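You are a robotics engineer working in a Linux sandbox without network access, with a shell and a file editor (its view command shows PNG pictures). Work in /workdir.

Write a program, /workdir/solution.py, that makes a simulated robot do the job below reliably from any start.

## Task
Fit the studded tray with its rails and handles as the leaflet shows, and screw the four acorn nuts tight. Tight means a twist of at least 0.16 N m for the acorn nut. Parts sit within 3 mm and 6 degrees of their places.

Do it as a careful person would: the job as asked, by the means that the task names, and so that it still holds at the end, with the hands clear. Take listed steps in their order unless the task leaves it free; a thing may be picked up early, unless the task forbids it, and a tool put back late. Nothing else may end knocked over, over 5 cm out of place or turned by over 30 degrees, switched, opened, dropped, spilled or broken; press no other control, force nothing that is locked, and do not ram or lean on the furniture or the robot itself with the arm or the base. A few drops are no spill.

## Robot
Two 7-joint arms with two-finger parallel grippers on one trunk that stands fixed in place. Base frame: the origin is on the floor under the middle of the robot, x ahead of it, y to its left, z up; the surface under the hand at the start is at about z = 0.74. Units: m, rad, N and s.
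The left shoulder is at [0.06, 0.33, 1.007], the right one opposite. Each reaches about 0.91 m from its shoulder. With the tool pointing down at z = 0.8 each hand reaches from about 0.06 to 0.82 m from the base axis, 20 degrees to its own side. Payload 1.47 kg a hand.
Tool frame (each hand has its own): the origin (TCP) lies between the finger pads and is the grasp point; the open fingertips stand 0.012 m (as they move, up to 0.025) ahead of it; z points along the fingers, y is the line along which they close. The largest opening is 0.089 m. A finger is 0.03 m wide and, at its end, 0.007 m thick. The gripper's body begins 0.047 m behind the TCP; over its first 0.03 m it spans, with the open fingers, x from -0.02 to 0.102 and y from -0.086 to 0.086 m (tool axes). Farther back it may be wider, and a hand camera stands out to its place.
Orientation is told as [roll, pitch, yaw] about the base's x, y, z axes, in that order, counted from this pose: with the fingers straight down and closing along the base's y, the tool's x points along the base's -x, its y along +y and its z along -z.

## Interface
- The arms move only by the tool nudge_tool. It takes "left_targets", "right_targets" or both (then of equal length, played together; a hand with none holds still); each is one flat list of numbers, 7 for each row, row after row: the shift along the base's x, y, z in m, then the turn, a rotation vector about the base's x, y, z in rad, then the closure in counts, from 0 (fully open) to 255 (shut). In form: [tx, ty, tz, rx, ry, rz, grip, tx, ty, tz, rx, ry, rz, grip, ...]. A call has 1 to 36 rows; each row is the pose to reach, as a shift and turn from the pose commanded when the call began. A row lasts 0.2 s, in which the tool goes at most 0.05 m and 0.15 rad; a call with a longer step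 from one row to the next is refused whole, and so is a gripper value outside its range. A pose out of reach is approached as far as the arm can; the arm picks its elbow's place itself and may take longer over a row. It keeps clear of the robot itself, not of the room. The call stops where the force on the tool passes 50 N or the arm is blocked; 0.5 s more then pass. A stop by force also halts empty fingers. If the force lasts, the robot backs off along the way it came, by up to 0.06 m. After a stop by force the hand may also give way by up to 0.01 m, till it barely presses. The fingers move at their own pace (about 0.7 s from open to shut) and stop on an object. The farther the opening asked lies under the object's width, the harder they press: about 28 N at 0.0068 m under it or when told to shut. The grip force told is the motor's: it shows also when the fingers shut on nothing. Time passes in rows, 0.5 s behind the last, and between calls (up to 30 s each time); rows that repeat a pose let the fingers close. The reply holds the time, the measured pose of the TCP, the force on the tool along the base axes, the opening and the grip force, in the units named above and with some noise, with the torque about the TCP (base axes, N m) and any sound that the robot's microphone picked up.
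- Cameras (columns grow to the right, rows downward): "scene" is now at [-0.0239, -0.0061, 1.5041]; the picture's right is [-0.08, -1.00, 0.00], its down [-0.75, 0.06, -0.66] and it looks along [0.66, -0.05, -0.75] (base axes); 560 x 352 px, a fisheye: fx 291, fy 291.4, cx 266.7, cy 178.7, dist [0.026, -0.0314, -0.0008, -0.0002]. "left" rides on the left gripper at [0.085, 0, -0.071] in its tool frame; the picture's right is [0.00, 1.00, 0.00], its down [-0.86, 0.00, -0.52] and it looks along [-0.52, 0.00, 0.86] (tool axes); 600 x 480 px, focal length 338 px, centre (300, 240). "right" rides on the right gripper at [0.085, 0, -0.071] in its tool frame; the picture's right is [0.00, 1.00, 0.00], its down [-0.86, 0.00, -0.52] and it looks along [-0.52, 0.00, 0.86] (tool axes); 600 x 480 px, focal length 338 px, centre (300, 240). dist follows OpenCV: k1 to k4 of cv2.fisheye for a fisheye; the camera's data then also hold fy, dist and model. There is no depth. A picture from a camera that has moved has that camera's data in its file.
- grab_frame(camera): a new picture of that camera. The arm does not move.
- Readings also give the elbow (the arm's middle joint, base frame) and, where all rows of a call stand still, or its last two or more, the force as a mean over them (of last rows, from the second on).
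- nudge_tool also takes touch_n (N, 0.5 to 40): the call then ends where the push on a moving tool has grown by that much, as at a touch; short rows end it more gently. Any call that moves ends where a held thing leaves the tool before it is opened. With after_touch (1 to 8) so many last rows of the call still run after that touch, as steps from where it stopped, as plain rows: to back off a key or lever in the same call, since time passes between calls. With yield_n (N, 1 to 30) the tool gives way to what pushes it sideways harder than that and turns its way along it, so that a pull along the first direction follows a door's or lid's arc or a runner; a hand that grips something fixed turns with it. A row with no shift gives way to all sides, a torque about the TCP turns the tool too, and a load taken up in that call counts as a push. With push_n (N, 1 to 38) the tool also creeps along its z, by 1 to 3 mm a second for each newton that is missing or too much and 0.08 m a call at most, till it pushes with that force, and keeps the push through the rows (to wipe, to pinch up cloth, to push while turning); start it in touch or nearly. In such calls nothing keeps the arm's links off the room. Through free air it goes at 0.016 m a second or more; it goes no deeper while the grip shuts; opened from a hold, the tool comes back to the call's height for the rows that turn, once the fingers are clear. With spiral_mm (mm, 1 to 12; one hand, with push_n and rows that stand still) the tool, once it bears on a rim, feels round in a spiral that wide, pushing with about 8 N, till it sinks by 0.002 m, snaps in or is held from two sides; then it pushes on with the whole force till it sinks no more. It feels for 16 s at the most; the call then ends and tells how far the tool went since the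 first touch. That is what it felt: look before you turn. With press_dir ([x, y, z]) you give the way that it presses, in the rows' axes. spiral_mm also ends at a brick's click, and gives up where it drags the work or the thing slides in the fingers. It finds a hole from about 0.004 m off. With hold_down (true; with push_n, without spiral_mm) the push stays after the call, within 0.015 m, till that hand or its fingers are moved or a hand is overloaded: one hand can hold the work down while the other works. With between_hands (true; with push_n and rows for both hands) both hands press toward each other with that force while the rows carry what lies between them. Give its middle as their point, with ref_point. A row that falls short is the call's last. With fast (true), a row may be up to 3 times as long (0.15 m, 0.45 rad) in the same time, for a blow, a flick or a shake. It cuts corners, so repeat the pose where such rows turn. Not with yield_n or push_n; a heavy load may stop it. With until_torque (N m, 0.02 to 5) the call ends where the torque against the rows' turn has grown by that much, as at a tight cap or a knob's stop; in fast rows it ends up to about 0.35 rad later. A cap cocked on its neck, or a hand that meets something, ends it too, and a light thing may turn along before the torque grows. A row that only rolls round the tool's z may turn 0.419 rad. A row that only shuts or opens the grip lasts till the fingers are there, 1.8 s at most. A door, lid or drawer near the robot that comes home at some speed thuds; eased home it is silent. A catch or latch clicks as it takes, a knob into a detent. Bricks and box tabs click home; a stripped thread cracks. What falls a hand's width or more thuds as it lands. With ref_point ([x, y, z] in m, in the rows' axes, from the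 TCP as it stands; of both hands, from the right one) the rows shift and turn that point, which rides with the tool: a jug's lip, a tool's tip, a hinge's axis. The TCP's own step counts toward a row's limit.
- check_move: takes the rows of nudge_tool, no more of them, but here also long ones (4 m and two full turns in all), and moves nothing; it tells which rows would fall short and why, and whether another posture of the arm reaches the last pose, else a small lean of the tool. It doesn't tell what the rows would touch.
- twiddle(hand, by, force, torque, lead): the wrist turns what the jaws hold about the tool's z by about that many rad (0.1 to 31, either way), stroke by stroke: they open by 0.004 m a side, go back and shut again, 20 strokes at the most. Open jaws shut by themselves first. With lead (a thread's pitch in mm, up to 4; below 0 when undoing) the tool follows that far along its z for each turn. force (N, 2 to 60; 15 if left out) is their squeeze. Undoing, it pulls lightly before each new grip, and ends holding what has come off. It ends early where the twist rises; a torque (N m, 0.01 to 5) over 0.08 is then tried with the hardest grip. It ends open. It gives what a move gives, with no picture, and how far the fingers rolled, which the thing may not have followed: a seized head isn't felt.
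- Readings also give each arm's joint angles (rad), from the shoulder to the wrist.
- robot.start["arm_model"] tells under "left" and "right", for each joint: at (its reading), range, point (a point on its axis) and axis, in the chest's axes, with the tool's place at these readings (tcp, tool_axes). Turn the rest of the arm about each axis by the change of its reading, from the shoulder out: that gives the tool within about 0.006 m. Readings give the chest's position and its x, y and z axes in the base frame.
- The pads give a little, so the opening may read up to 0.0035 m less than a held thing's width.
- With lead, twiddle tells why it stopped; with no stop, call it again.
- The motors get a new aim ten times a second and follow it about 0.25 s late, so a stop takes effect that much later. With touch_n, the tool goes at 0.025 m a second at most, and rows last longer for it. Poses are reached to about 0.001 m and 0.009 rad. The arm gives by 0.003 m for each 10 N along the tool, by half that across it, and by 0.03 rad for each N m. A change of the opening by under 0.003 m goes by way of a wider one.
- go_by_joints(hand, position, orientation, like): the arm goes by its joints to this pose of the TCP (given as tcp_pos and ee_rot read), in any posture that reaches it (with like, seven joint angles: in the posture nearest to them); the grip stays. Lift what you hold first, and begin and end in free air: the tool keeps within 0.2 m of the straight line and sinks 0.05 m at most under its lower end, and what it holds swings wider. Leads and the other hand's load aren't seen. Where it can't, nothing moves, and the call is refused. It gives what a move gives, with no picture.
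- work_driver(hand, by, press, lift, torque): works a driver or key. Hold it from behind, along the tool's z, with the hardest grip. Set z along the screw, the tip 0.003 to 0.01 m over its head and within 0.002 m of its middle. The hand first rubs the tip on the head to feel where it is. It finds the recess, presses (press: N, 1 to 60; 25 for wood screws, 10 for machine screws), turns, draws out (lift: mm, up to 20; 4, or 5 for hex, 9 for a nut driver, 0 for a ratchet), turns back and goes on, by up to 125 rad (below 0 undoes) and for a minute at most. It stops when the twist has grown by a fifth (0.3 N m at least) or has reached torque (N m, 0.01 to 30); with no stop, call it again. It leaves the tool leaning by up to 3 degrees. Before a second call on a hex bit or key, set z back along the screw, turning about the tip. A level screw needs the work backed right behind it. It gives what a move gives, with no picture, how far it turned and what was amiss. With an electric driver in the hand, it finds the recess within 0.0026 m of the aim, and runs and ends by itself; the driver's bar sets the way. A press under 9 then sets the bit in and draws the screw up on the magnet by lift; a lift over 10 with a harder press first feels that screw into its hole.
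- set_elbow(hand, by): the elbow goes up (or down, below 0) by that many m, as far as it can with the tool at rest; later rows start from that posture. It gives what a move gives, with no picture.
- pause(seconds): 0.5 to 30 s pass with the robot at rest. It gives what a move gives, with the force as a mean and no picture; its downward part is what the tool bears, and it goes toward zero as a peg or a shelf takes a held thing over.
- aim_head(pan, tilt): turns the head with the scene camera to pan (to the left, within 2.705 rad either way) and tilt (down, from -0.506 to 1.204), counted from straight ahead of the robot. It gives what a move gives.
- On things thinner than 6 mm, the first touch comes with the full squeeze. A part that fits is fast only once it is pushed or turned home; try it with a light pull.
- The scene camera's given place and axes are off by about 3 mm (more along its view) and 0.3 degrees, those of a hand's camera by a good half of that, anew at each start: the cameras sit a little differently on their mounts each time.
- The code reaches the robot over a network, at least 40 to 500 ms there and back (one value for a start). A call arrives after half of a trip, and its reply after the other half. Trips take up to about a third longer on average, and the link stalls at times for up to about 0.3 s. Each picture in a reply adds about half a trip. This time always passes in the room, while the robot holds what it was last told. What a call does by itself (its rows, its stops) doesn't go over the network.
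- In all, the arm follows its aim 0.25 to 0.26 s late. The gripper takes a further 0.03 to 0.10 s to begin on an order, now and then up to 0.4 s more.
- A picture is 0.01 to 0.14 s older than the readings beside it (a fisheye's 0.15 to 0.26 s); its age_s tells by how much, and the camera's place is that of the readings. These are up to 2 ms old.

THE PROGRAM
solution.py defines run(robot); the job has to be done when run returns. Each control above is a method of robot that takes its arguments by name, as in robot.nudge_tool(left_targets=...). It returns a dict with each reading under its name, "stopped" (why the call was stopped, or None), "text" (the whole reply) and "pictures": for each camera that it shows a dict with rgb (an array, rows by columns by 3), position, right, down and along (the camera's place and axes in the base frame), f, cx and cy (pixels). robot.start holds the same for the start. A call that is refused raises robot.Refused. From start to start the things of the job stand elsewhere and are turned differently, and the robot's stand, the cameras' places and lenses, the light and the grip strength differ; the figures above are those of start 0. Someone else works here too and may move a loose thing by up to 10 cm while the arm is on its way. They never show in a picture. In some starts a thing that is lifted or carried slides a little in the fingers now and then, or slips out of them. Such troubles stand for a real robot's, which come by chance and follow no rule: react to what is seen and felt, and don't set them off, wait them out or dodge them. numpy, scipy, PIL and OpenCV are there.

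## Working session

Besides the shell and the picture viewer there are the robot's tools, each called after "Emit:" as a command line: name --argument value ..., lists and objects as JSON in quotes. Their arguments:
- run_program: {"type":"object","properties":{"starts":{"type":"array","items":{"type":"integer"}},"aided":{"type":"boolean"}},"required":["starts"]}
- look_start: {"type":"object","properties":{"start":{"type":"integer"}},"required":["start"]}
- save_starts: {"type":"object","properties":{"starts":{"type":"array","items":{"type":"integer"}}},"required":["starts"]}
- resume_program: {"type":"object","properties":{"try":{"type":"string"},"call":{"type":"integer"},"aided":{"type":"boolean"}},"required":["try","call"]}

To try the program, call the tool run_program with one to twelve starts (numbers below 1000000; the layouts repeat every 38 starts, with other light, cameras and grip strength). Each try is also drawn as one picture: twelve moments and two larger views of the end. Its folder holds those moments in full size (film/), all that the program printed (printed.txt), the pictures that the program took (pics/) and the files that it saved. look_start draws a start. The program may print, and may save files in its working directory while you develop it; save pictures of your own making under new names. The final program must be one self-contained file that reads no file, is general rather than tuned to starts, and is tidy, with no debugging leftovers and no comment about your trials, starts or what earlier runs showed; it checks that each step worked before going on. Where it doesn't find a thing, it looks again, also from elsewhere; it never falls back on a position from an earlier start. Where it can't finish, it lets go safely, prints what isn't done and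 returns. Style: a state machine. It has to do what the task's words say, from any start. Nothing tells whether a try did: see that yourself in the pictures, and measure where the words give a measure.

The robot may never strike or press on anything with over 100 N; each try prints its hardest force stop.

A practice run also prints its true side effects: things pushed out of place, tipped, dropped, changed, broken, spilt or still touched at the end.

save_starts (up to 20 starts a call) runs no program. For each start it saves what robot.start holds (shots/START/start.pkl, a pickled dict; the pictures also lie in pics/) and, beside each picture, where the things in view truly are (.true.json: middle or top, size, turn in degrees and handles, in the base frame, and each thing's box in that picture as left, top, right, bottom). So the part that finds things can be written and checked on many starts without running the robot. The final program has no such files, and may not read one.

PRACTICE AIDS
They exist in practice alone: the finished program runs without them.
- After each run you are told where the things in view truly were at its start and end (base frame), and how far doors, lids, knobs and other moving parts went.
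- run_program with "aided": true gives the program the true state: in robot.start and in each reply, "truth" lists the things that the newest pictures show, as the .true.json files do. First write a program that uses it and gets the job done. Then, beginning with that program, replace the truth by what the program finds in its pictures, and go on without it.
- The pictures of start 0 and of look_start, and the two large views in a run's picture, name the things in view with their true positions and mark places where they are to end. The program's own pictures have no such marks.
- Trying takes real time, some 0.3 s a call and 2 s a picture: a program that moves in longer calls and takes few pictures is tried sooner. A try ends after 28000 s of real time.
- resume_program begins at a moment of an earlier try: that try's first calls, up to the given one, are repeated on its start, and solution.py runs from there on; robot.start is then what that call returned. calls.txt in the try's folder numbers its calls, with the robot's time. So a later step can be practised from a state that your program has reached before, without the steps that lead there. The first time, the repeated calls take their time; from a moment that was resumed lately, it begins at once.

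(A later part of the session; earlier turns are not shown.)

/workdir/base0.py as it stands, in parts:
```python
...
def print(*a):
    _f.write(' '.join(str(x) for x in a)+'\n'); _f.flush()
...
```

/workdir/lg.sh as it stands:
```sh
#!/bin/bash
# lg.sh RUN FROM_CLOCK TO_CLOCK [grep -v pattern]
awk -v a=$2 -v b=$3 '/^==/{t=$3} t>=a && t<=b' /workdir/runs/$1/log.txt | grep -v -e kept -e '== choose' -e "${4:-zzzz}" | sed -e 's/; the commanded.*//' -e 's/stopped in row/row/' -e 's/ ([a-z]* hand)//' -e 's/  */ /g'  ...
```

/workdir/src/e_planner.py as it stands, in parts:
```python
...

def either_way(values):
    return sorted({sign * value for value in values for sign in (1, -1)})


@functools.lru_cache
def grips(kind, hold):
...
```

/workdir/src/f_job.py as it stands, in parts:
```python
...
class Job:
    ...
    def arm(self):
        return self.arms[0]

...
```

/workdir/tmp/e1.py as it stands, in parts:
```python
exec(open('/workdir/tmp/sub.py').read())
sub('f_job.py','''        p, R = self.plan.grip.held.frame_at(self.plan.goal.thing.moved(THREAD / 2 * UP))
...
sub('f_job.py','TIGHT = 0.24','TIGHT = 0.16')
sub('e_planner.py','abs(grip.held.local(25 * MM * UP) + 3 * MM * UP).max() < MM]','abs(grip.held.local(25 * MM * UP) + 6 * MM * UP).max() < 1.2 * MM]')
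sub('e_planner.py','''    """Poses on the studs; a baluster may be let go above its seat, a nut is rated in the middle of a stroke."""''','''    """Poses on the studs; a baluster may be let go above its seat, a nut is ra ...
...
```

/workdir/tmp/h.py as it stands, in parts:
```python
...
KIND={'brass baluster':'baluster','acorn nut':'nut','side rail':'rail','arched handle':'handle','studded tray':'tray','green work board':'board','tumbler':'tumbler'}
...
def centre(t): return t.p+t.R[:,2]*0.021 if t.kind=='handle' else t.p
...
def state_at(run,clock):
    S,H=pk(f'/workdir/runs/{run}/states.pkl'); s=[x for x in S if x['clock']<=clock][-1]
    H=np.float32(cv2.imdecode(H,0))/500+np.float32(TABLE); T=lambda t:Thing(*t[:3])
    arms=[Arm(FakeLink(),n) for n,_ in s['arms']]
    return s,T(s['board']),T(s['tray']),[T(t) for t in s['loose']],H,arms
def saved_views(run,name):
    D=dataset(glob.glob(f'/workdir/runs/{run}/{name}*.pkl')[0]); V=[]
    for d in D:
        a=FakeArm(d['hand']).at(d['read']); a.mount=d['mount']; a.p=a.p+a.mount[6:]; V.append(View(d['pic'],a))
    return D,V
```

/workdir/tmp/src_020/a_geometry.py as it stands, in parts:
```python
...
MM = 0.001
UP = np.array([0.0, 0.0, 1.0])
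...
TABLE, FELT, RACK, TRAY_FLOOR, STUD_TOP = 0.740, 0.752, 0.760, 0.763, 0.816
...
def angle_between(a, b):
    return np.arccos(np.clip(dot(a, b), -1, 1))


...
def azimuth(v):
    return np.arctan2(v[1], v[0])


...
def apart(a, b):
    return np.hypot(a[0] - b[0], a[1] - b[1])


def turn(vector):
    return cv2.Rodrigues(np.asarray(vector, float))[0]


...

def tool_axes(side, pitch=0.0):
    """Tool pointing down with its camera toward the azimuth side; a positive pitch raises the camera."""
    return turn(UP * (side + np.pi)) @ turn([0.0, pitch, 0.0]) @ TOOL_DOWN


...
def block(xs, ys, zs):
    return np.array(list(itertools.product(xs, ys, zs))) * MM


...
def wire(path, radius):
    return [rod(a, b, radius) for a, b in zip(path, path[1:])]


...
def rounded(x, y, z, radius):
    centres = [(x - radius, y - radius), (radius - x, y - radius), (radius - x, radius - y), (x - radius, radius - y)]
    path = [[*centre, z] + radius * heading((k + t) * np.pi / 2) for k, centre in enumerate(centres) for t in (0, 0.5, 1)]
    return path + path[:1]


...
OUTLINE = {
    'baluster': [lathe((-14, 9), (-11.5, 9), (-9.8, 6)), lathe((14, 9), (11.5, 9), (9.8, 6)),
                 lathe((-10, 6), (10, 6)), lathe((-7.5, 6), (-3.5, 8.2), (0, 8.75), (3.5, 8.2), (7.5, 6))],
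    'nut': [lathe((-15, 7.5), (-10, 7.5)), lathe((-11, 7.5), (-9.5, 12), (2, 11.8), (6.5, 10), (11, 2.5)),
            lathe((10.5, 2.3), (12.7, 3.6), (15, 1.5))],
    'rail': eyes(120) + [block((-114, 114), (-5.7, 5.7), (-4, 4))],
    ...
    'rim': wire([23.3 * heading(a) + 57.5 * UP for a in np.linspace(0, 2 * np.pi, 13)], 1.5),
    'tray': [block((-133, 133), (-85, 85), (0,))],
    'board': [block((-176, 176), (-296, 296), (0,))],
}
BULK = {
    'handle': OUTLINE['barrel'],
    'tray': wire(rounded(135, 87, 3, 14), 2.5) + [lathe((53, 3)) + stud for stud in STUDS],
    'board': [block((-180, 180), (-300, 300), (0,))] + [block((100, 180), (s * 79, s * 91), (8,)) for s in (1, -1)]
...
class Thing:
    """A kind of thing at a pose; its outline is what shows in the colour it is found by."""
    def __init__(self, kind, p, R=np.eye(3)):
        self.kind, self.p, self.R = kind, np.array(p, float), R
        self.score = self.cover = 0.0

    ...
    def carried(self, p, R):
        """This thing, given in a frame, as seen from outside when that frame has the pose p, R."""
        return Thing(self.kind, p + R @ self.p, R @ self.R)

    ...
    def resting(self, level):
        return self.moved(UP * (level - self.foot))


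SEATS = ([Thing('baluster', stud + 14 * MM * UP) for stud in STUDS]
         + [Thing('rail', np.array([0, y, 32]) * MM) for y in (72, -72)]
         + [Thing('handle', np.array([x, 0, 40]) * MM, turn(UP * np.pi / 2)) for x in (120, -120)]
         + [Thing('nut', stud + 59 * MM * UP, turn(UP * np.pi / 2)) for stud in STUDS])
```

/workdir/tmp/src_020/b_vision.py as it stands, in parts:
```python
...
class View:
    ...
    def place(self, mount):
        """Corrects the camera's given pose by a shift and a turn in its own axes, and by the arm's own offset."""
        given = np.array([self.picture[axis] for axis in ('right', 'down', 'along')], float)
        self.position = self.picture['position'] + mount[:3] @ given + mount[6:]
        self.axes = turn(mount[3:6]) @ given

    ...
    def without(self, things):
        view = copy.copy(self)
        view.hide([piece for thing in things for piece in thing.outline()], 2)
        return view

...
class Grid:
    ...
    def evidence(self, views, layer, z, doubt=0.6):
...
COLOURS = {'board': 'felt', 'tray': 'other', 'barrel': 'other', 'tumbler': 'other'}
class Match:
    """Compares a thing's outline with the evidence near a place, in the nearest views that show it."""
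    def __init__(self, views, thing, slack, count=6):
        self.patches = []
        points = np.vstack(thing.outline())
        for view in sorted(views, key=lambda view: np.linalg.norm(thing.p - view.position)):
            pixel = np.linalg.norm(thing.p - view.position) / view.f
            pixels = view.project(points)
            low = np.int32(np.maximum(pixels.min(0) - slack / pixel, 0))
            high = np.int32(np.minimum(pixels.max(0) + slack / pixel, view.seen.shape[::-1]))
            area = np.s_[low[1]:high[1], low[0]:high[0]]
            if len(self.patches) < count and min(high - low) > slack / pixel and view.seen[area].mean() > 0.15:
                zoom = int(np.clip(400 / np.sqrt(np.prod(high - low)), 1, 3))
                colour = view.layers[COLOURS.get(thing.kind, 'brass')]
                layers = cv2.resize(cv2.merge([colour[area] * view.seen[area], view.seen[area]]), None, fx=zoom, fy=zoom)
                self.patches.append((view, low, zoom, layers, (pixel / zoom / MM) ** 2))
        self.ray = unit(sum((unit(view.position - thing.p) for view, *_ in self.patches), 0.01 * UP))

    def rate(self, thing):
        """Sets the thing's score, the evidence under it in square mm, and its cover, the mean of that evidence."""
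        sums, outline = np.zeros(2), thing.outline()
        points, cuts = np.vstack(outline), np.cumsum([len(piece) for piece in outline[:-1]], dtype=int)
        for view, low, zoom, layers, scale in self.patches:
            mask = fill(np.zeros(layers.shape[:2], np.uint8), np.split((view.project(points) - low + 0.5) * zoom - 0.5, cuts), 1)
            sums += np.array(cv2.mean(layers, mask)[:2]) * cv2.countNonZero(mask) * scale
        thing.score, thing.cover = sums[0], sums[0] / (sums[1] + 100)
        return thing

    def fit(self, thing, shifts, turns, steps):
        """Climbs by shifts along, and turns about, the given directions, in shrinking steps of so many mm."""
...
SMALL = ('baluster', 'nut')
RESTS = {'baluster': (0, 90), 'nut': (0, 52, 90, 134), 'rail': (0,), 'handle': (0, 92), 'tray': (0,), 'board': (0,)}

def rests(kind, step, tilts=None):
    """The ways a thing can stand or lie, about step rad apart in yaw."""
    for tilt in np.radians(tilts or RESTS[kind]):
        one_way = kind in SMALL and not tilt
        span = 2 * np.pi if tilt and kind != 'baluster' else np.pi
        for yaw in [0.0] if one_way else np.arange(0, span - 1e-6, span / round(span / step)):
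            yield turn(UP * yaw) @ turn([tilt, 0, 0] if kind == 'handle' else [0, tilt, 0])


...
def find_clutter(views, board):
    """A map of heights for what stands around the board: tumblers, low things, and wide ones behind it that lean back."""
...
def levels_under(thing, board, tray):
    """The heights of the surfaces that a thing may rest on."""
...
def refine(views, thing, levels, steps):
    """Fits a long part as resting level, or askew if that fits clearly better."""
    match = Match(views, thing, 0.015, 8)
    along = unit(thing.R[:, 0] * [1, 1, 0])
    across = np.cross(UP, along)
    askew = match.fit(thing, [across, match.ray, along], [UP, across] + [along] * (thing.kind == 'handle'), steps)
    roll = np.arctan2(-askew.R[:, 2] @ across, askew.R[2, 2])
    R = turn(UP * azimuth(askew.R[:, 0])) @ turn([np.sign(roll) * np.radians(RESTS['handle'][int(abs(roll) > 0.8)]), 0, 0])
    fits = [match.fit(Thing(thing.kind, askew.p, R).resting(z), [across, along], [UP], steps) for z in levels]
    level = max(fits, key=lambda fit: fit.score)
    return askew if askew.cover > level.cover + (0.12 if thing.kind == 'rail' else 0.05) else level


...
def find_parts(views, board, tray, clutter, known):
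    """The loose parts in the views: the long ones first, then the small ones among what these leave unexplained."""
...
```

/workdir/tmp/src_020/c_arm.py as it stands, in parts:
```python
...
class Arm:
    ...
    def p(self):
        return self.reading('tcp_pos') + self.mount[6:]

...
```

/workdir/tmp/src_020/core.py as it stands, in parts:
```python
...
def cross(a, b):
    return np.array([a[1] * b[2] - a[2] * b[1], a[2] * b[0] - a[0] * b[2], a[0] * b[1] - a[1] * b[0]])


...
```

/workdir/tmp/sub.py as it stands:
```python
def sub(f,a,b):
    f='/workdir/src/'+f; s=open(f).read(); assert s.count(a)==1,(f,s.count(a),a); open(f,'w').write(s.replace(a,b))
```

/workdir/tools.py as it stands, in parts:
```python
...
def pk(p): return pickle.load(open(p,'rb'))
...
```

```bash
cd /workdir && ./lg.sh 021_start74 340 720 | grep -E "found (rail|balus)|==|seen|hover|!!!!|plan" | cut -c1-150 | head -60
```

```text
== recover 342.8000 left
== survey 342.8000 left
 found rail 0 0.78 [ 0.7331 -0.02 0.764 ] err 0.1 0.0 0.0 tilt 0
 found rail 0 0.56 [0.7349 0.0034 0.764 ] err 1.9 23.4 0.0 tilt 0
 found rail 0 0.75 [ 0.777 -0.0198 0.764 ] err 0.0 0.2 0.0 tilt 0
!!!! choose no loose baluster is in sight
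== recover 398.5000 right
== survey 398.5000 right
 found baluster 0 0.69 [0.7385 0.124 0.766 ] err -0.5 0.0 0.0 tilt 0
 found rail 0 0.72 [ 0.7332 -0.0198 0.764 ] err 0.2 0.2 0.0 tilt 0
 found rail 0 0.69 [0.7332 0.0024 0.764 ] err 0.2 22.4 0.0 tilt 0
 found rail 0 0.72 [ 0.7771 -0.0205 0.764 ] err 0.1 -0.5 0.0 tilt 0
== inspect 476.7000 left
 seen baluster 0 0.73 [0.7383 0.1237 0.766 ] err -0.7 -0.3 0.0 tilt 0 moved 0.4 3
 plan left 2.00 gap 0.0255 lean [-0.3 0. ] held [ 8. 0. 20.] seat 3 [ 0.5127 -0.1403 0.777 ] 0
== pick 510.2000 left
 hover 0.62 [0. 0. 0.] pose [ 0.377 0.899 0. 1.161 -0.325 0.988 -1.806] ease 0.68
== carry 529.9000 left
== slide_on 539.8000 left
== confirm 559.8000 left
== inspect 573.4000 right
 seen rail 0 0.69 [ 0.733 -0.0204 0.764 ] err 0.0 -0.4 0.0 tilt 0 moved 0.7 3
 plan right 1.08 gap 0.0210 lean [0.6 0. ] held [-4. 0. 20.] seat 5 [ 0.6567 -0.0204 0.795 ] 0
== pick 585.2000 right
 hover 0.09 [-0.8253 -0.001 -0.5646] pose [ 0.143 1.012 0.201 1.042 0.49 1.004 -1.581] ease 0.33
!!!! pick the rail has moved
== recover 590.5000 right
== inspect 590.5000 right
 seen rail 0 0.00 [ 0.7332 -0.0191 0.764 ] err 0.2 0.9 0.0 tilt 0 moved 21.5 3
!!!! inspect the rail is not where it was
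== recover 602. right
== inspect 602. right
 seen rail 0 0.82 [ 0.7772 -0.0203 0.764 ] err 0.2 -0.3 0.0 tilt 0 moved 0.2 3
 plan right 3.44 gap 0.0210 lean [ 0. -0.45] held [ 0. 0. 21.5] seat None [0.4625 0.1485 0.759 ] 22
== pick 613.2000 right
 hover 0.74 [ 0.9994 0.4513 -0.218 ] pose [ 0.911 1.056 -0.752 1.187 0.618 0.71 1.772] ease 0.61
== carry 629.9000 right
== set_down 641.2000 right
== inspect 645.6000 right
 seen rail 0 0.77 [0.4614 0.148 0.756 ] err 0.4 -0.0 0.0 tilt 0 moved 0.5 3
 plan right 2.09 gap 0.0210 lean [0. 0.] held [-4. 0. 23.] seat 5 [ 0.6567 -0.0204 0.795 ] 0
== pick 655.9000 right
 hover 0.84 [1.5 0.0027 0. ] pose [ 0.62 0.714 0.344 1.487 -0.272 0.986 -0.539] ease 1.00
== carry 669.2000 right
== slide_on 678.7000 right
== confirm 688. right
== inspect 693.3000 right
 seen rail 0 0.82 [ 0.7333 -0.0201 0.764 ] err 0.3 -0.1 0.0 tilt 0 moved 0.4 3
 plan right 1.84 gap 0.0210 lean [0.6 0. ] held [-4. 0. 20.] seat 4 [ 0.5127 -0.0203 0.795 ] 0
== pick 704.4000 right
 hover 0.89 [-0.8253 -0.001 -0.5646] pose [-0.12 1.103 0.696 1.087 -0.03 0.929 -1.361] ease 0.33
== carry 717.8000 right
```

```bash
cd /workdir && cp -r src tmp/src_021 && cat > tmp/e2.py <<'EOF'
exec(open('/workdir/tmp/sub.py').read())
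# share in sight
sub('a_geometry.py', "self.score = self.cover = 0.0", "self.score = self.cover = self.in_sight = 0.0")
sub('a_geometry.py', """    'tray': [block((-133, 133), (-85, 85), (0,))],
""", """    'tray': [block((-133, 133), (-85, 85), (0,))],
    'lip': wire(rounded(135, 87, 3, 14), 2.5),
""")
sub('a_geometry.py', "    'tray': wire(rounded(135, 87, 3, 14), 2.5) + [lathe", "    'tray': OUTLINE['lip'] + [lathe")
sub('b_vision.py', """cv2.merge([colour[area] * view.seen[area], view.seen[area]])""", """cv2.merge([colour[area] * seen, seen, np.ones_like(seen)])""")
sub('b_vision.py', """                colour = view.layers[COLOURS.get(thing.kind, 'brass')]
""", """                colour, seen = view.layers[COLOURS.get(thing.kind, 'brass')], view.seen[area]
""")
sub('b_vision.py', '''        """Sets the thing's score, the evidence under it in square mm, and its cover, the mean of that evidence."""
        sums, outline = np.zeros(2), thing.outline()''', '''        """Sets the thing's score (the evidence under it, in square mm), its cover (the mean) and the share of it in sight."""
        sums, outline = np.zeros(3), thing.outline()''')
sub('b_vision.py', "cv2.mean(layers, mask)[:2]", "cv2.mean(layers, mask)[:3]")
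sub('b_vision.py', "thing.score, thing.cover = sums[0], sums[0] / (sums[1] + 100)", "thing.score, thing.cover, thing.in_sight = sums[0], sums[0] / (sums[1] + 100), sums[1] / (sums[2] + 1)")
# rail on its edge
sub('b_vision.py', "'rail': (0,), 'handle': (0, 92), 'tray'", "'rail': (0, 90), 'handle': (0, 92), 'tray'")
sub('b_vision.py', """        span = 2 * np.pi if tilt and kind != 'baluster' else np.pi
""", """        span = 2 * np.pi if tilt and kind in ('nut', 'handle') else np.pi
""")
sub('b_vision.py', "turn([tilt, 0, 0] if kind == 'handle' else [0, tilt, 0])", "turn([0, tilt, 0] if kind in SMALL else [tilt, 0, 0])")
EOF
python tmp/e2.py; cat > tmp/w1.py <<'EOF'
exec(open('/workdir/tmp/h.py').read())
import os
def survey(run,name):
    D,V=saved_views(run,name); clock=D[-1]['read']['clock']
    S,H=pk(f'/workdir/runs/{run}/states.pkl'); s=[x for x in S if x['clock']>=clock and not x['stale']]
    s=s[0] if s else S[-1]
    T=lambda t:Thing(*t[:3]); b,tr=T(s['board']),T(s['tray'])
    for v in V:
        m=dict(s['arms'])[v.arm.name]; v.place(m)
    truth=[]
    for d in D:
        for t in d['truth']:
            if not any(u['name']==t['name'] and apart(u['centre'],t['centre'])<0.008 for u in truth): truth.append(t)
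    known=[SEATS[k].carried(tr.p,tr.R) for k in s['filled']]
    return V,b,tr,known,truth
def surveys(run): return [os.path.basename(f)[:3] for f in sorted(glob.glob(f'/workdir/runs/{run}/*_survey.pkl'))]
def judge(F,truth,known):
    T=[t for t in truth if KIND.get(t['name']) in('baluster','nut','rail','handle') and not any(k.kind==KIND[t['name']] and np.linalg.norm(centre(k)-t['centre'])<0.008 for k in known)]
    used=set(); out=[]; lo=1
    for f in F:
        k=min(range(len(T)),key=lambda k:apart(T[k]['centre'],centre(f))) if T else None
        if k is not None and apart(T[k]['centre'],centre(f))<0.012 and k not in used:
            used.add(k); t=T[k]; lo=min(lo,f.in_sight)
            if KIND[t['name']]!=f.kind or abs(np.degrees(f.tilt)-t['tilt'])>8 and not(f.kind in('rail','baluster') and abs(180-np.degrees(f.tilt)-t['tilt'])<8): out.append('WRONG %s t%.0f c%.2f for %s t%.0f'%(f.kind,np.degrees(f.tilt),f.cover,t['name'],t['tilt']))
        else: out.append('EXTRA %s c%.2f s%.2f (%.3f %.3f)'%(f.kind,f.cover,f.in_sight,*f.p[:2]))
    out+=['MISSED %s %s t%.0f'%(t['name'],t['centre'],t['tilt']) for k,t in enumerate(T) if k not in used]
    return 'n=%d min sight %.2f '%(len(F),lo)+' | '.join(out)
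if __name__=='__main__':
  for run in sys.argv[1:]:
    run,_,only=run.partition(':')
    for name in surveys(run):
        if only and name not in only.split(','): continue
        V,b,tr,known,truth=survey(run,name); t0=time.time()
        F=find_parts(V,b,tr,find_clutter(V,b),known)
        print(run,name,'%.0fs'%(time.time()-t0),judge(F,truth,known),flush=True)
EOF
export OMP_NUM_THREADS=1; (python tmp/w1.py 021_start74 > tmp/a.txt 2>&1 &) ; python tmp/w1.py 021_start50 021_start58 > tmp/b.txt 2>&1; sleep 20; cat tmp/a.txt tmp/b.txt | cut -c1-330
```

```text
021_start74 001 26s n=12 min sight 0.82 WRONG rail t92 c0.87 for side rail t0 | WRONG rail t92 c0.87 for side rail t0 | WRONG nut t0 c0.73 for acorn nut t135
021_start74 017 25s n=11 min sight 0.11 EXTRA rail c0.78 s1.00 (0.731 -0.003) | WRONG rail t92 c0.78 for side rail t0 | EXTRA nut c0.34 s0.36 (0.664 -0.144)
021_start74 018 20s n=12 min sight 0.11 EXTRA rail c0.79 s1.00 (0.732 -0.001) | WRONG rail t92 c0.72 for side rail t0 | WRONG rail t92 c0.71 for side rail t0 | WRONG nut t90 c0.69 for acorn nut t135 | EXTRA nut c0.29 s0.31 (0.661 -0.147) | EXTRA baluster c0.33 s1.00 (0.862 0.025)
021_start74 061 25s n=4 min sight 1.00 EXTRA handle c0.31 s0.06 (0.659 -0.072) | EXTRA baluster c0.32 s0.26 (0.664 0.097) | EXTRA baluster c0.32 s0.22 (0.664 0.066)
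021_start74 062 31s n=5 min sight 1.00 EXTRA nut c0.29 s0.38 (0.664 -0.140) | EXTRA nut c0.27 s0.27 (0.663 -0.050) | EXTRA baluster c0.46 s0.09 (0.665 -0.031) | EXTRA nut c0.31 s0.30 (0.662 0.104)
021_start74 065 29s n=5 min sight 1.00 EXTRA handle c0.31 s0.55 (0.669 0.046) | WRONG nut t90 c0.80 for acorn nut t135 | EXTRA nut c0.24 s0.28 (0.659 -0.147) | EXTRA baluster c0.24 s0.07 (0.667 0.100) | EXTRA baluster c0.24 s0.29 (0.664 -0.051)
021_start74 067 24s n=2 min sight 1.00 EXTRA handle c0.20 s0.53 (0.667 0.020)
021_start74 068 27s n=4 min sight 1.00 WRONG nut t0 c0.82 for acorn nut t135 | EXTRA nut c0.29 s0.27 (0.659 -0.146) | EXTRA nut c0.24 s0.14 (0.506 -0.143) | EXTRA baluster c0.26 s0.34 (0.666 0.090)
021_start74 070 28s n=4 min sight 1.00 EXTRA nut c0.26 s0.23 (0.657 -0.148) | EXTRA baluster c0.33 s0.30 (0.666 0.091) | EXTRA baluster c0.34 s0.11 (0.654 0.105)
021_start74 071 28s n=6 min sight 1.00 EXTRA baluster c0.35 s0.45 (0.666 0.051) | EXTRA baluster c0.23 s0.45 (0.666 0.017) | EXTRA nut c0.36 s0.30 (0.662 0.102) | EXTRA nut c0.32 s0.29 (0.658 -0.147) | EXTRA baluster c0.26 s0.09 (0.648 -0.158)
021_start74 072 19s n=6 min sight 1.00 EXTRA nut c0.28 s0.37 (0.660 -0.146) | EXTRA baluster c0.20 s0.19 (0.659 0.103) | EXTRA baluster c0.22 s0.17 (0.666 0.091) | EXTRA nut c0.22 s0.38 (0.670 0.062) | EXTRA baluster c0.44 s0.11 (0.662 -0.140)
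021_start74 073 22s n=4 min sight 1.00 WRONG nut t0 c0.73 for acorn nut t135 | EXTRA baluster c0.26 s0.35 (0.667 0.086) | EXTRA baluster c0.26 s0.18 (0.656 -0.143) | EXTRA baluster c0.27 s0.55 (0.674 0.070)
021_start50 001 27s n=12 min sight 0.80 
021_start50 002 26s n=12 min sight 0.76 WRONG rail t92 c0.77 for side rail t0 | WRONG rail t92 c0.77 for side rail t0
021_start50 039 30s n=5 min sight 0.84 EXTRA baluster c0.35 s0.21 (0.595 -0.002) | EXTRA baluster c0.30 s0.47 (0.477 -0.214) | MISSED acorn nut [0.764, -0.223, 0.753] t90
021_start50 063 30s n=4 min sight 1.00 EXTRA nut c0.23 s0.37 (0.593 -0.000) | EXTRA baluster c0.32 s0.37 (0.472 -0.219) | EXTRA baluster c0.22 s0.07 (0.598 -0.010) | EXTRA baluster c0.29 s0.80 (0.498 -0.192) | MISSED acorn nut [0.764, -0.223, 0.753] t90
021_start50 064 31s n=2 min sight 1.00 EXTRA nut c0.25 s0.29 (0.469 -0.219) | EXTRA baluster c0.34 s0.18 (0.589 0.000) | MISSED acorn nut [0.764, -0.223, 0.753] t90
021_start50 065 27s n=3 min sight 1.00 EXTRA baluster c0.31 s1.00 (0.793 -0.270) | WRONG nut t134 c0.52 for acorn nut t90 | EXTRA nut c0.28 s0.29 (0.470 -0.219)
021_start50 074 28s n=4 min sight 1.00 EXTRA handle c0.22 s0.51 (0.566 -0.075) | EXTRA baluster c0.24 s0.16 (0.466 -0.216) | EXTRA nut c0.21 s0.09 (0.472 -0.217)
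021_start58 001 23s n=12 min sight 0.80 
021_start58 020 19s n=9 min sight 0.81 EXTRA nut c0.35 s0.30 (0.715 0.149)
021_start58 027 18s n=10 min sight 0.94 EXTRA baluster c0.55 s1.00 (0.908 0.200) | EXTRA baluster c0.48 s0.16 (0.558 -0.078) | EXTRA baluster c0.34 s0.17 (0.557 -0.035)
021_start58 028 17s n=8 min sight 0.79 EXTRA nut c0.24 s0.22 (0.788 -0.528)
021_start58 029 18s n=12 min sight 0.77 EXTRA baluster c0.52 s1.00 (0.908 0.200) | EXTRA baluster c0.27 s0.26 (0.912 0.203) | EXTRA nut c0.26 s0.34 (0.717 -0.097) | EXTRA baluster c0.48 s1.00 (0.980 0.217) | EXTRA baluster c0.32 s0.05 (0.720 -0.099)
021_start58 030 14s n=7 min sight 0.89 
021_start58 031 11s n=8 min sight 0.77 EXTRA nut c0.22 s0.13 (0.715 -0.093)
021_start58 032 11s n=9 min sight 0.86 EXTRA baluster c0.42 s0.16 (0.560 -0.078) | EXTRA baluster c0.23 s0.03 (0.561 -0.090)
021_start58 033 25s n=7 min sight 0.86 EXTRA handle c0.35 s1.00 (0.797 -0.008) | MISSED side rail [0.781, 0.034, 0.764] t90
021_start58 034 14s n=8 min sight 0.78 EXTRA baluster c0.23 s0.19 (0.709 0.149)
021_start58 035 15s n=8 min sight 0.81 EXTRA baluster c0.20 s0.33 (0.558 -0.017)
021_start58 036 16s n=9 min sight 0.71 EXTRA nut c0.26 s1.00 (0.897 0.017) | EXTRA nut c0.28 s0.17 (0.717 -0.092)
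021_start58 037 14s n=7 min sight 0.95 
021_start58 038 25s n=8 min sight 0.83 EXTRA baluster c0.32 s1.00 (0.814 -0.062) | EXTRA baluster c0.23 s1.00 (0.800 -0.016) | MISSED side rail [0.781, 0.034, 0.764] t90
021_start58 039 23s n=9 min sight 0.87 EXTRA handle c0.34 s1.00 (0.792 0.012) | EXTRA baluster c0.27 s0.54 (0.816 -0.069) | EXTRA nut c0.33 s0.17 (0.717 -0.092) | MISSED side rail [0.781, 0.034, 0.764] t90
```

```bash
cd /workdir && cat > tmp/e2.py <<'EOF'
exec(open('/workdir/tmp/sub.py').read())
sub('b_vision.py', """    roll = np.arctan2(-askew.R[:, 2] @ across, askew.R[2, 2])
    R = turn(UP * azimuth(askew.R[:, 0])) @ turn([np.sign(roll) * np.radians(RESTS['handle'][int(abs(roll) > 0.8)]), 0, 0])
    fits = [match.fit(Thing(thing.kind, askew.p, R).resting(z), [across, along], [UP], steps) for z in levels]
    level = max(fits, key=lambda fit: fit.score)
    return askew if askew.cover > level.cover + (0.12 if thing.kind == 'rail' else 0.05) else level
""", """    ways = [turn(UP * azimuth(askew.R[:, 0])) @ turn(np.radians([tilt, 0, 0])) for tilt in either_way(RESTS[thing.kind])]
    fits = [match.fit(Thing(thing.kind, askew.p, R).resting(z), [across, along], [UP], steps) for R in ways for z in levels]
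    level = max(fits, key=lambda fit: fit.score)
    return askew if askew.score > level.score * (1.16 if thing.kind == 'rail' else 1.09) else level
""")
sub('e_planner.py', """def either_way(values):
    return sorted({sign * value for value in values for sign in (1, -1)})


""", "")
sub('a_geometry.py', """def tool_axes(""", """def either_way(values):
    return sorted({sign * value for value in values for sign in (1, -1)})


def tool_axes(""")
EOF
python tmp/e2.py; cat > tmp/w2.py <<'EOF'
exec(open('/workdir/tmp/w1.py').read().split("if __name__")[0])
def scores(V,t,steps):
    g=Thing('rail',t['centre'],turn(UP*np.radians(t['yaw']))); m=Match(V,g,0.015,8); z=RACK if t['centre'][2]>0.762 and t['tilt']<45 else FELT
    if t['tilt']>45: z=t['centre'][2]-0.0087
    al=g.R[:,0]; ac=np.cross(UP,al); out=[]
    for tilt in (0,90):
        f=m.fit(Thing('rail',g.p,g.R@turn(np.radians([tilt,0,0]))).resting(z),[ac,al],[UP],steps); out+=[f.score,f.cover]
    return 't%d z%.3f %.2f(%.2f %.2f)'%(t['tilt'],t['centre'][2],out[2]/out[0],out[1],out[3])
for run in sorted(os.path.basename(d) for d in glob.glob('/workdir/runs/02[01]_*')):
    out=[]
    for name in surveys(run)[:1]+(surveys(run)[2:8] if run.endswith('58') else []):
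        V,b,tr,known,truth=survey(run,name)
        out+=[scores(V,t,(3,1.5,0.7)) for t in truth if t['name']=='side rail' and t['centre'][2]<0.78]
    out.append('INSP')
    for f in sorted(glob.glob(f'/workdir/runs/{run}/*_inspect.pkl')):
        D=pk(f)
        if D and D[0]['part'][0]=='rail':
            D,V=saved_views(run,os.path.basename(f)[:3]); T=[t for d in D for t in d['truth'] if t['name']=='side rail']
            if T: out.append(scores(V,min(T,key=lambda t:apart(t['centre'],D[0]['part'][1])),(1.5,0.7,0.3)))
    print(run,' '.join(out),flush=True)
EOF
export OMP_NUM_THREADS=1; python tmp/w2.py 2>&1 | sed -e 's/t0 z0.764 //g' | cut -c1-420
```

```text
020_start0 0.95(0.73 0.83) 0.94(0.79 0.88) INSP 0.79(0.87 0.87) 0.81(0.85 0.83) t0 z0.756 0.88(0.78 0.81)
020_start1 0.92(0.77 0.86) 0.97(0.81 0.89) INSP 0.78(0.79 0.73) 0.79(0.77 0.75)
020_start13 0.96(0.75 0.86) 0.95(0.71 0.74) INSP 0.78(0.84 0.79) 0.85(0.81 0.84)
020_start22 0.96(0.77 0.90) 0.94(0.81 0.84) INSP 0.82(0.82 0.81) t0 z0.756 0.95(0.78 0.87) 0.86(0.79 0.84) t0 z0.756 0.88(0.81 0.87)
020_start30 0.97(0.72 0.84) 0.95(0.69 0.72) INSP 0.85(0.77 0.77) 0.81(0.79 0.75)
020_start8 0.99(0.73 0.86) 0.96(0.68 0.71) INSP 0.78(0.85 0.76) 0.87(0.79 0.82)
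021_start44 0.94(0.65 0.75) 0.86(0.56 0.55) INSP 0.78(0.81 0.77) 0.88(0.70 0.72) 0.93(0.68 0.75) t0 z0.756 0.80(0.66 0.61) t0 z0.756 0.77(0.67 0.59)
021_start46 0.92(0.79 0.88) 0.91(0.79 0.82) INSP 0.82(0.91 0.90) 0.83(0.89 0.88)
021_start47 0.96(0.75 0.87) 0.91(0.73 0.76) INSP 0.75(0.83 0.72) 0.81(0.79 0.79) t0 z0.756 0.73(0.77 0.64)
021_start48 0.93(0.79 0.89) 0.94(0.82 0.86) INSP 0.84(0.81 0.81) 0.89(0.75 0.78)
021_start50 0.95(0.73 0.84) 0.99(0.73 0.82) INSP 0.81(0.80 0.80) 0.88(0.80 0.87)
021_start52 0.96(0.77 0.90) 0.96(0.80 0.85) INSP 0.81(0.83 0.85) t0 z0.756 0.85(0.76 0.79) 0.86(0.79 0.84)
021_start53 0.94(0.80 0.89) 0.91(0.72 0.70) INSP 0.78(0.83 0.73) 0.83(0.87 0.88)
021_start57 0.96(0.70 0.81) 0.96(0.73 0.77) INSP 0.83(0.80 0.81) t0 z0.756 0.81(0.77 0.72) 0.88(0.76 0.73) t0 z0.756 0.81(0.79 0.73)
021_start58 0.99(0.74 0.89) 0.97(0.72 0.77) t90 z0.764 1.64(0.28 0.57) t90 z0.764 1.37(0.38 0.60) t90 z0.764 1.56(0.30 0.55) t90 z0.764 1.54(0.30 0.57) t90 z0.764 1.34(0.40 0.62) t90 z0.764 1.42(0.35 0.58) INSP 0.81(0.76 0.70) 0.87(0.82 0.92) t0 z0.756 0.77(0.74 0.65)
021_start64 0.95(0.76 0.85) 0.93(0.72 0.72) INSP 0.76(0.80 0.70) 0.85(0.80 0.81)
021_start70 0.95(0.77 0.88) 0.92(0.80 0.80) INSP 0.82(0.81 0.77) 0.80(0.81 0.75)
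021_start74 0.94(0.78 0.88) 0.93(0.79 0.88) INSP 0.77(0.80 0.76) 0.82(0.80 0.79) 0.82(0.82 0.81) t0 z0.756 0.78(0.77 0.69) 0.78(0.82 0.79)
```

```bash
cd /workdir && cat > tmp/e2.py <<'EOF'
exec(open('/workdir/tmp/sub.py').read())
sub('b_vision.py', """    askew = match.fit(thing, [across, match.ray, along], [UP, across] + [along] * (thing.kind == 'handle'), steps)
    ways = [turn(UP * azimuth(askew.R[:, 0])) @ turn(np.radians([tilt, 0, 0])) for tilt in either_way(RESTS[thing.kind])]
    fits = [match.fit(Thing(thing.kind, askew.p, R).resting(z), [across, along], [UP], steps) for R in ways for z in levels]
    level = max(fits, key=lambda fit: fit.score)
""", """    freedoms = [across, match.ray, along], [UP, across] + [along] * (thing.kind == 'handle')
    rough = match.fit(thing, *freedoms, steps)
    ways = [turn(UP * azimuth(rough.R[:, 0])) @ turn(np.radians([tilt, 0, 0])) for tilt in either_way(RESTS[thing.kind])]
    fits = [match.fit(Thing(thing.kind, rough.p, R).resting(z), [across, along], [UP], steps) for R in ways for z in levels]
    level = max(fits, key=lambda fit: fit.score * (1.12 if fit.tilt < 0.1 else 1))
    askew = max(rough, match.fit(level, *freedoms, steps), key=lambda fit: fit.score)
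    DEBUG[:] = level, askew  #DEV
""")
EOF
python tmp/e2.py; cat > tmp/w3.py <<'EOF'
exec(open('/workdir/tmp/w1.py').read().split("if __name__")[0])
DEBUG=[]
for run in sorted(os.path.basename(d) for d in glob.glob('/workdir/runs/02[01]_*'))[int(sys.argv[1])::2]:
    out=[]
    for f in sorted(glob.glob(f'/workdir/runs/{run}/*_inspect.pkl')):
        D=pk(f)
        if D and D[0]['part'][0] in('rail','handle'):
            D,V=saved_views(run,os.path.basename(f)[:3]); g=Thing(*D[0]['part']); T=[t for d in D for t in d['truth'] if KIND.get(t['name'])==g.kind]
            s,b,tr,loose,H,arms=state_at(run,D[0]['read']['clock'])
            if not T: continue
            t=min(T,key=lambda t:apart(t['centre'],centre(g)))
            oth=[l for l in loose if apart(l.p,g.p)>0.03 or l.kind!=g.kind]+[SEATS[k].carried(tr.p,tr.R) for k in s['filled']]
            r=refine([v.without(oth) for v in V],g,levels_under(g,b,tr),(1.5,0.7,0.3)); l,a=DEBUG
            L=0.12 if g.kind=='rail' else 0.072
            e=[(a.p+k*L*a.R[:,0]-l.p)[2]/MM for k in(-1,1)]
            out.append('%s%d %.2f(%.1f %.1f r%.0f)%s'%(g.kind[0],t['tilt'],a.score/l.score,*e,np.degrees(angle_between(a.R[:,2],l.R[:,2])),'*' if r is a else ''))
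    print(run[4:],' '.join(out),flush=True)
EOF
export OMP_NUM_THREADS=1; (python tmp/w3.py 0 > tmp/a.txt 2>&1 &); python tmp/w3.py 1 > tmp/b.txt 2>&1; sleep 15; cat tmp/a.txt tmp/b.txt | cut -c1-300
```

```text
start0 r0 1.01(-0.8 -1.6 r0) r0 1.00(0.0 -0.8 r0) r0 1.00(-1.0 -0.2 r0) h5 3.67(12.2 0.3 r5)* h0 1.01(-0.7 0.1 r0)
start13 r0 1.01(-0.7 -0.7 r0) r0 1.01(-2.2 -2.2 r0) h0 1.01(-0.1 0.7 r1) h0 1.00(0.0 0.0 r1)
start30 r0 1.02(-1.5 -2.8 r0) r0 1.00(-0.3 -1.1 r0) h0 1.01(0.8 0.0 r0) h0 1.00(0.0 0.0 r0)
start44 r0 1.02(-1.0 -2.8 r0) r0 1.02(-2.2 -1.4 r0) r0 1.01(-1.6 -1.3 r0) r0 1.00(0.0 0.0 r0) r0 1.01(-0.7 -0.7 r0) h0 1.02(-0.2 -1.2 r1) h0 1.08(-2.4 -0.7 r2)
start47 r0 1.02(-0.8 -0.8 r0) r0 1.01(-1.1 -1.1 r0) r0 1.01(-1.5 -1.5 r0) h0 1.00(0.7 -0.1 r1) h5 2.79(12.8 0.9 r5)*
start50 r0 1.01(-0.8 -0.8 r0) r0 1.02(-2.2 -2.2 r0) h0 1.00(0.0 0.0 r0) h5 2.29(-10.5 1.5 r5)*
start53 r0 1.03(0.5 -2.7 r1) r0 1.01(-1.8 -1.8 r0) h0 1.01(-0.6 -0.6 r0) h0 1.01(0.1 -0.7 r1)
start58 r0 1.02(-1.5 -1.5 r0) r0 1.01(-2.2 -2.2 r0) r0 1.01(0.2 -2.4 r1)
start70 r0 1.00(-0.4 -0.4 r0) r0 1.01(0.2 -1.6 r0) h0 1.00(0.3 0.3 r0) h0 1.01(0.1 0.1 r1)
start1 r0 1.01(-0.8 -0.8 r0) r0 1.02(-1.5 -1.5 r0) h6 2.84(12.3 1.0 r6)* h0 1.01(1.1 0.3 r0)
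start22 r0 1.01(0.1 -1.5 r0) r0 1.02(-1.4 -1.4 r0) r0 1.02(-1.0 -1.8 r0) r0 1.00(0.0 0.0 r0) h1 1.03(-2.3 0.2 r1) h5 2.44(-10.9 0.6 r5)*
start8 r0 1.01(-0.7 0.1 r0) r0 1.00(-0.3 -0.3 r0) h92 7.80(-12.3 -12.8 r2)* h92 1.00(0.5 -0.5 r1) h92 1.00(0.1 -0.7 r1) h92 1.00(0.0 0.0 r1) h92 1.00(0.1 -0.7 r1) h92 1.00(0.0 0.0 r0) h92 1.00(0.8 -0.2 r1) h92 1.00(0.3 0.3 r1) h92 1.00(0.0 0.0 r0) h92 1.00(0.4 -0.4 r1) h92 1.00(0.0 0.0 r0)* h92 1.00
start46 r0 1.00(-0.7 -0.7 r0) r0 1.01(-0.7 -0.7 r0) h92 5.54(-12.5 -12.5 r2)* h92 1.01(-0.7 -0.7 r2) h0 1.00(0.0 0.0 r1)
start48 r0 1.00(0.3 0.3 r0) r0 1.00(0.0 0.0 r0) h92 5.65(-11.6 -12.0 r2)* h92 1.02(-0.5 -0.5 r3) h0 1.02(0.3 1.0 r0)
start52 r0 1.01(-1.2 -1.2 r0) r0 1.00(0.1 -0.7 r0) r0 1.01(-1.4 -1.4 r0)
start57 r0 1.00(0.7 0.7 r0) r0 1.01(0.4 0.4 r0) r0 1.00(-0.4 0.4 r0) r0 1.01(-0.7 -0.7 r0) h0 1.01(0.7 0.7 r0) h0 1.02(1.5 0.5 r0)
start64 r0 1.02(-0.8 -0.8 r0) r0 1.01(-1.4 -1.4 r0) h0 1.00(0.4 -0.4 r0) h0 1.00(0.0 0.0 r0)*
start74 r0 1.01(-2.0 -1.0 r0) r0 1.01(-1.5 -1.5 r0) r0 1.01(-1.0 -1.8 r0) r0 1.00(-0.7 -0.7 r0) r0 1.01(-1.2 -1.2 r0) h0 1.00(0.4 -0.4 r0) h0 1.00(0.3 0.3 r0)
```

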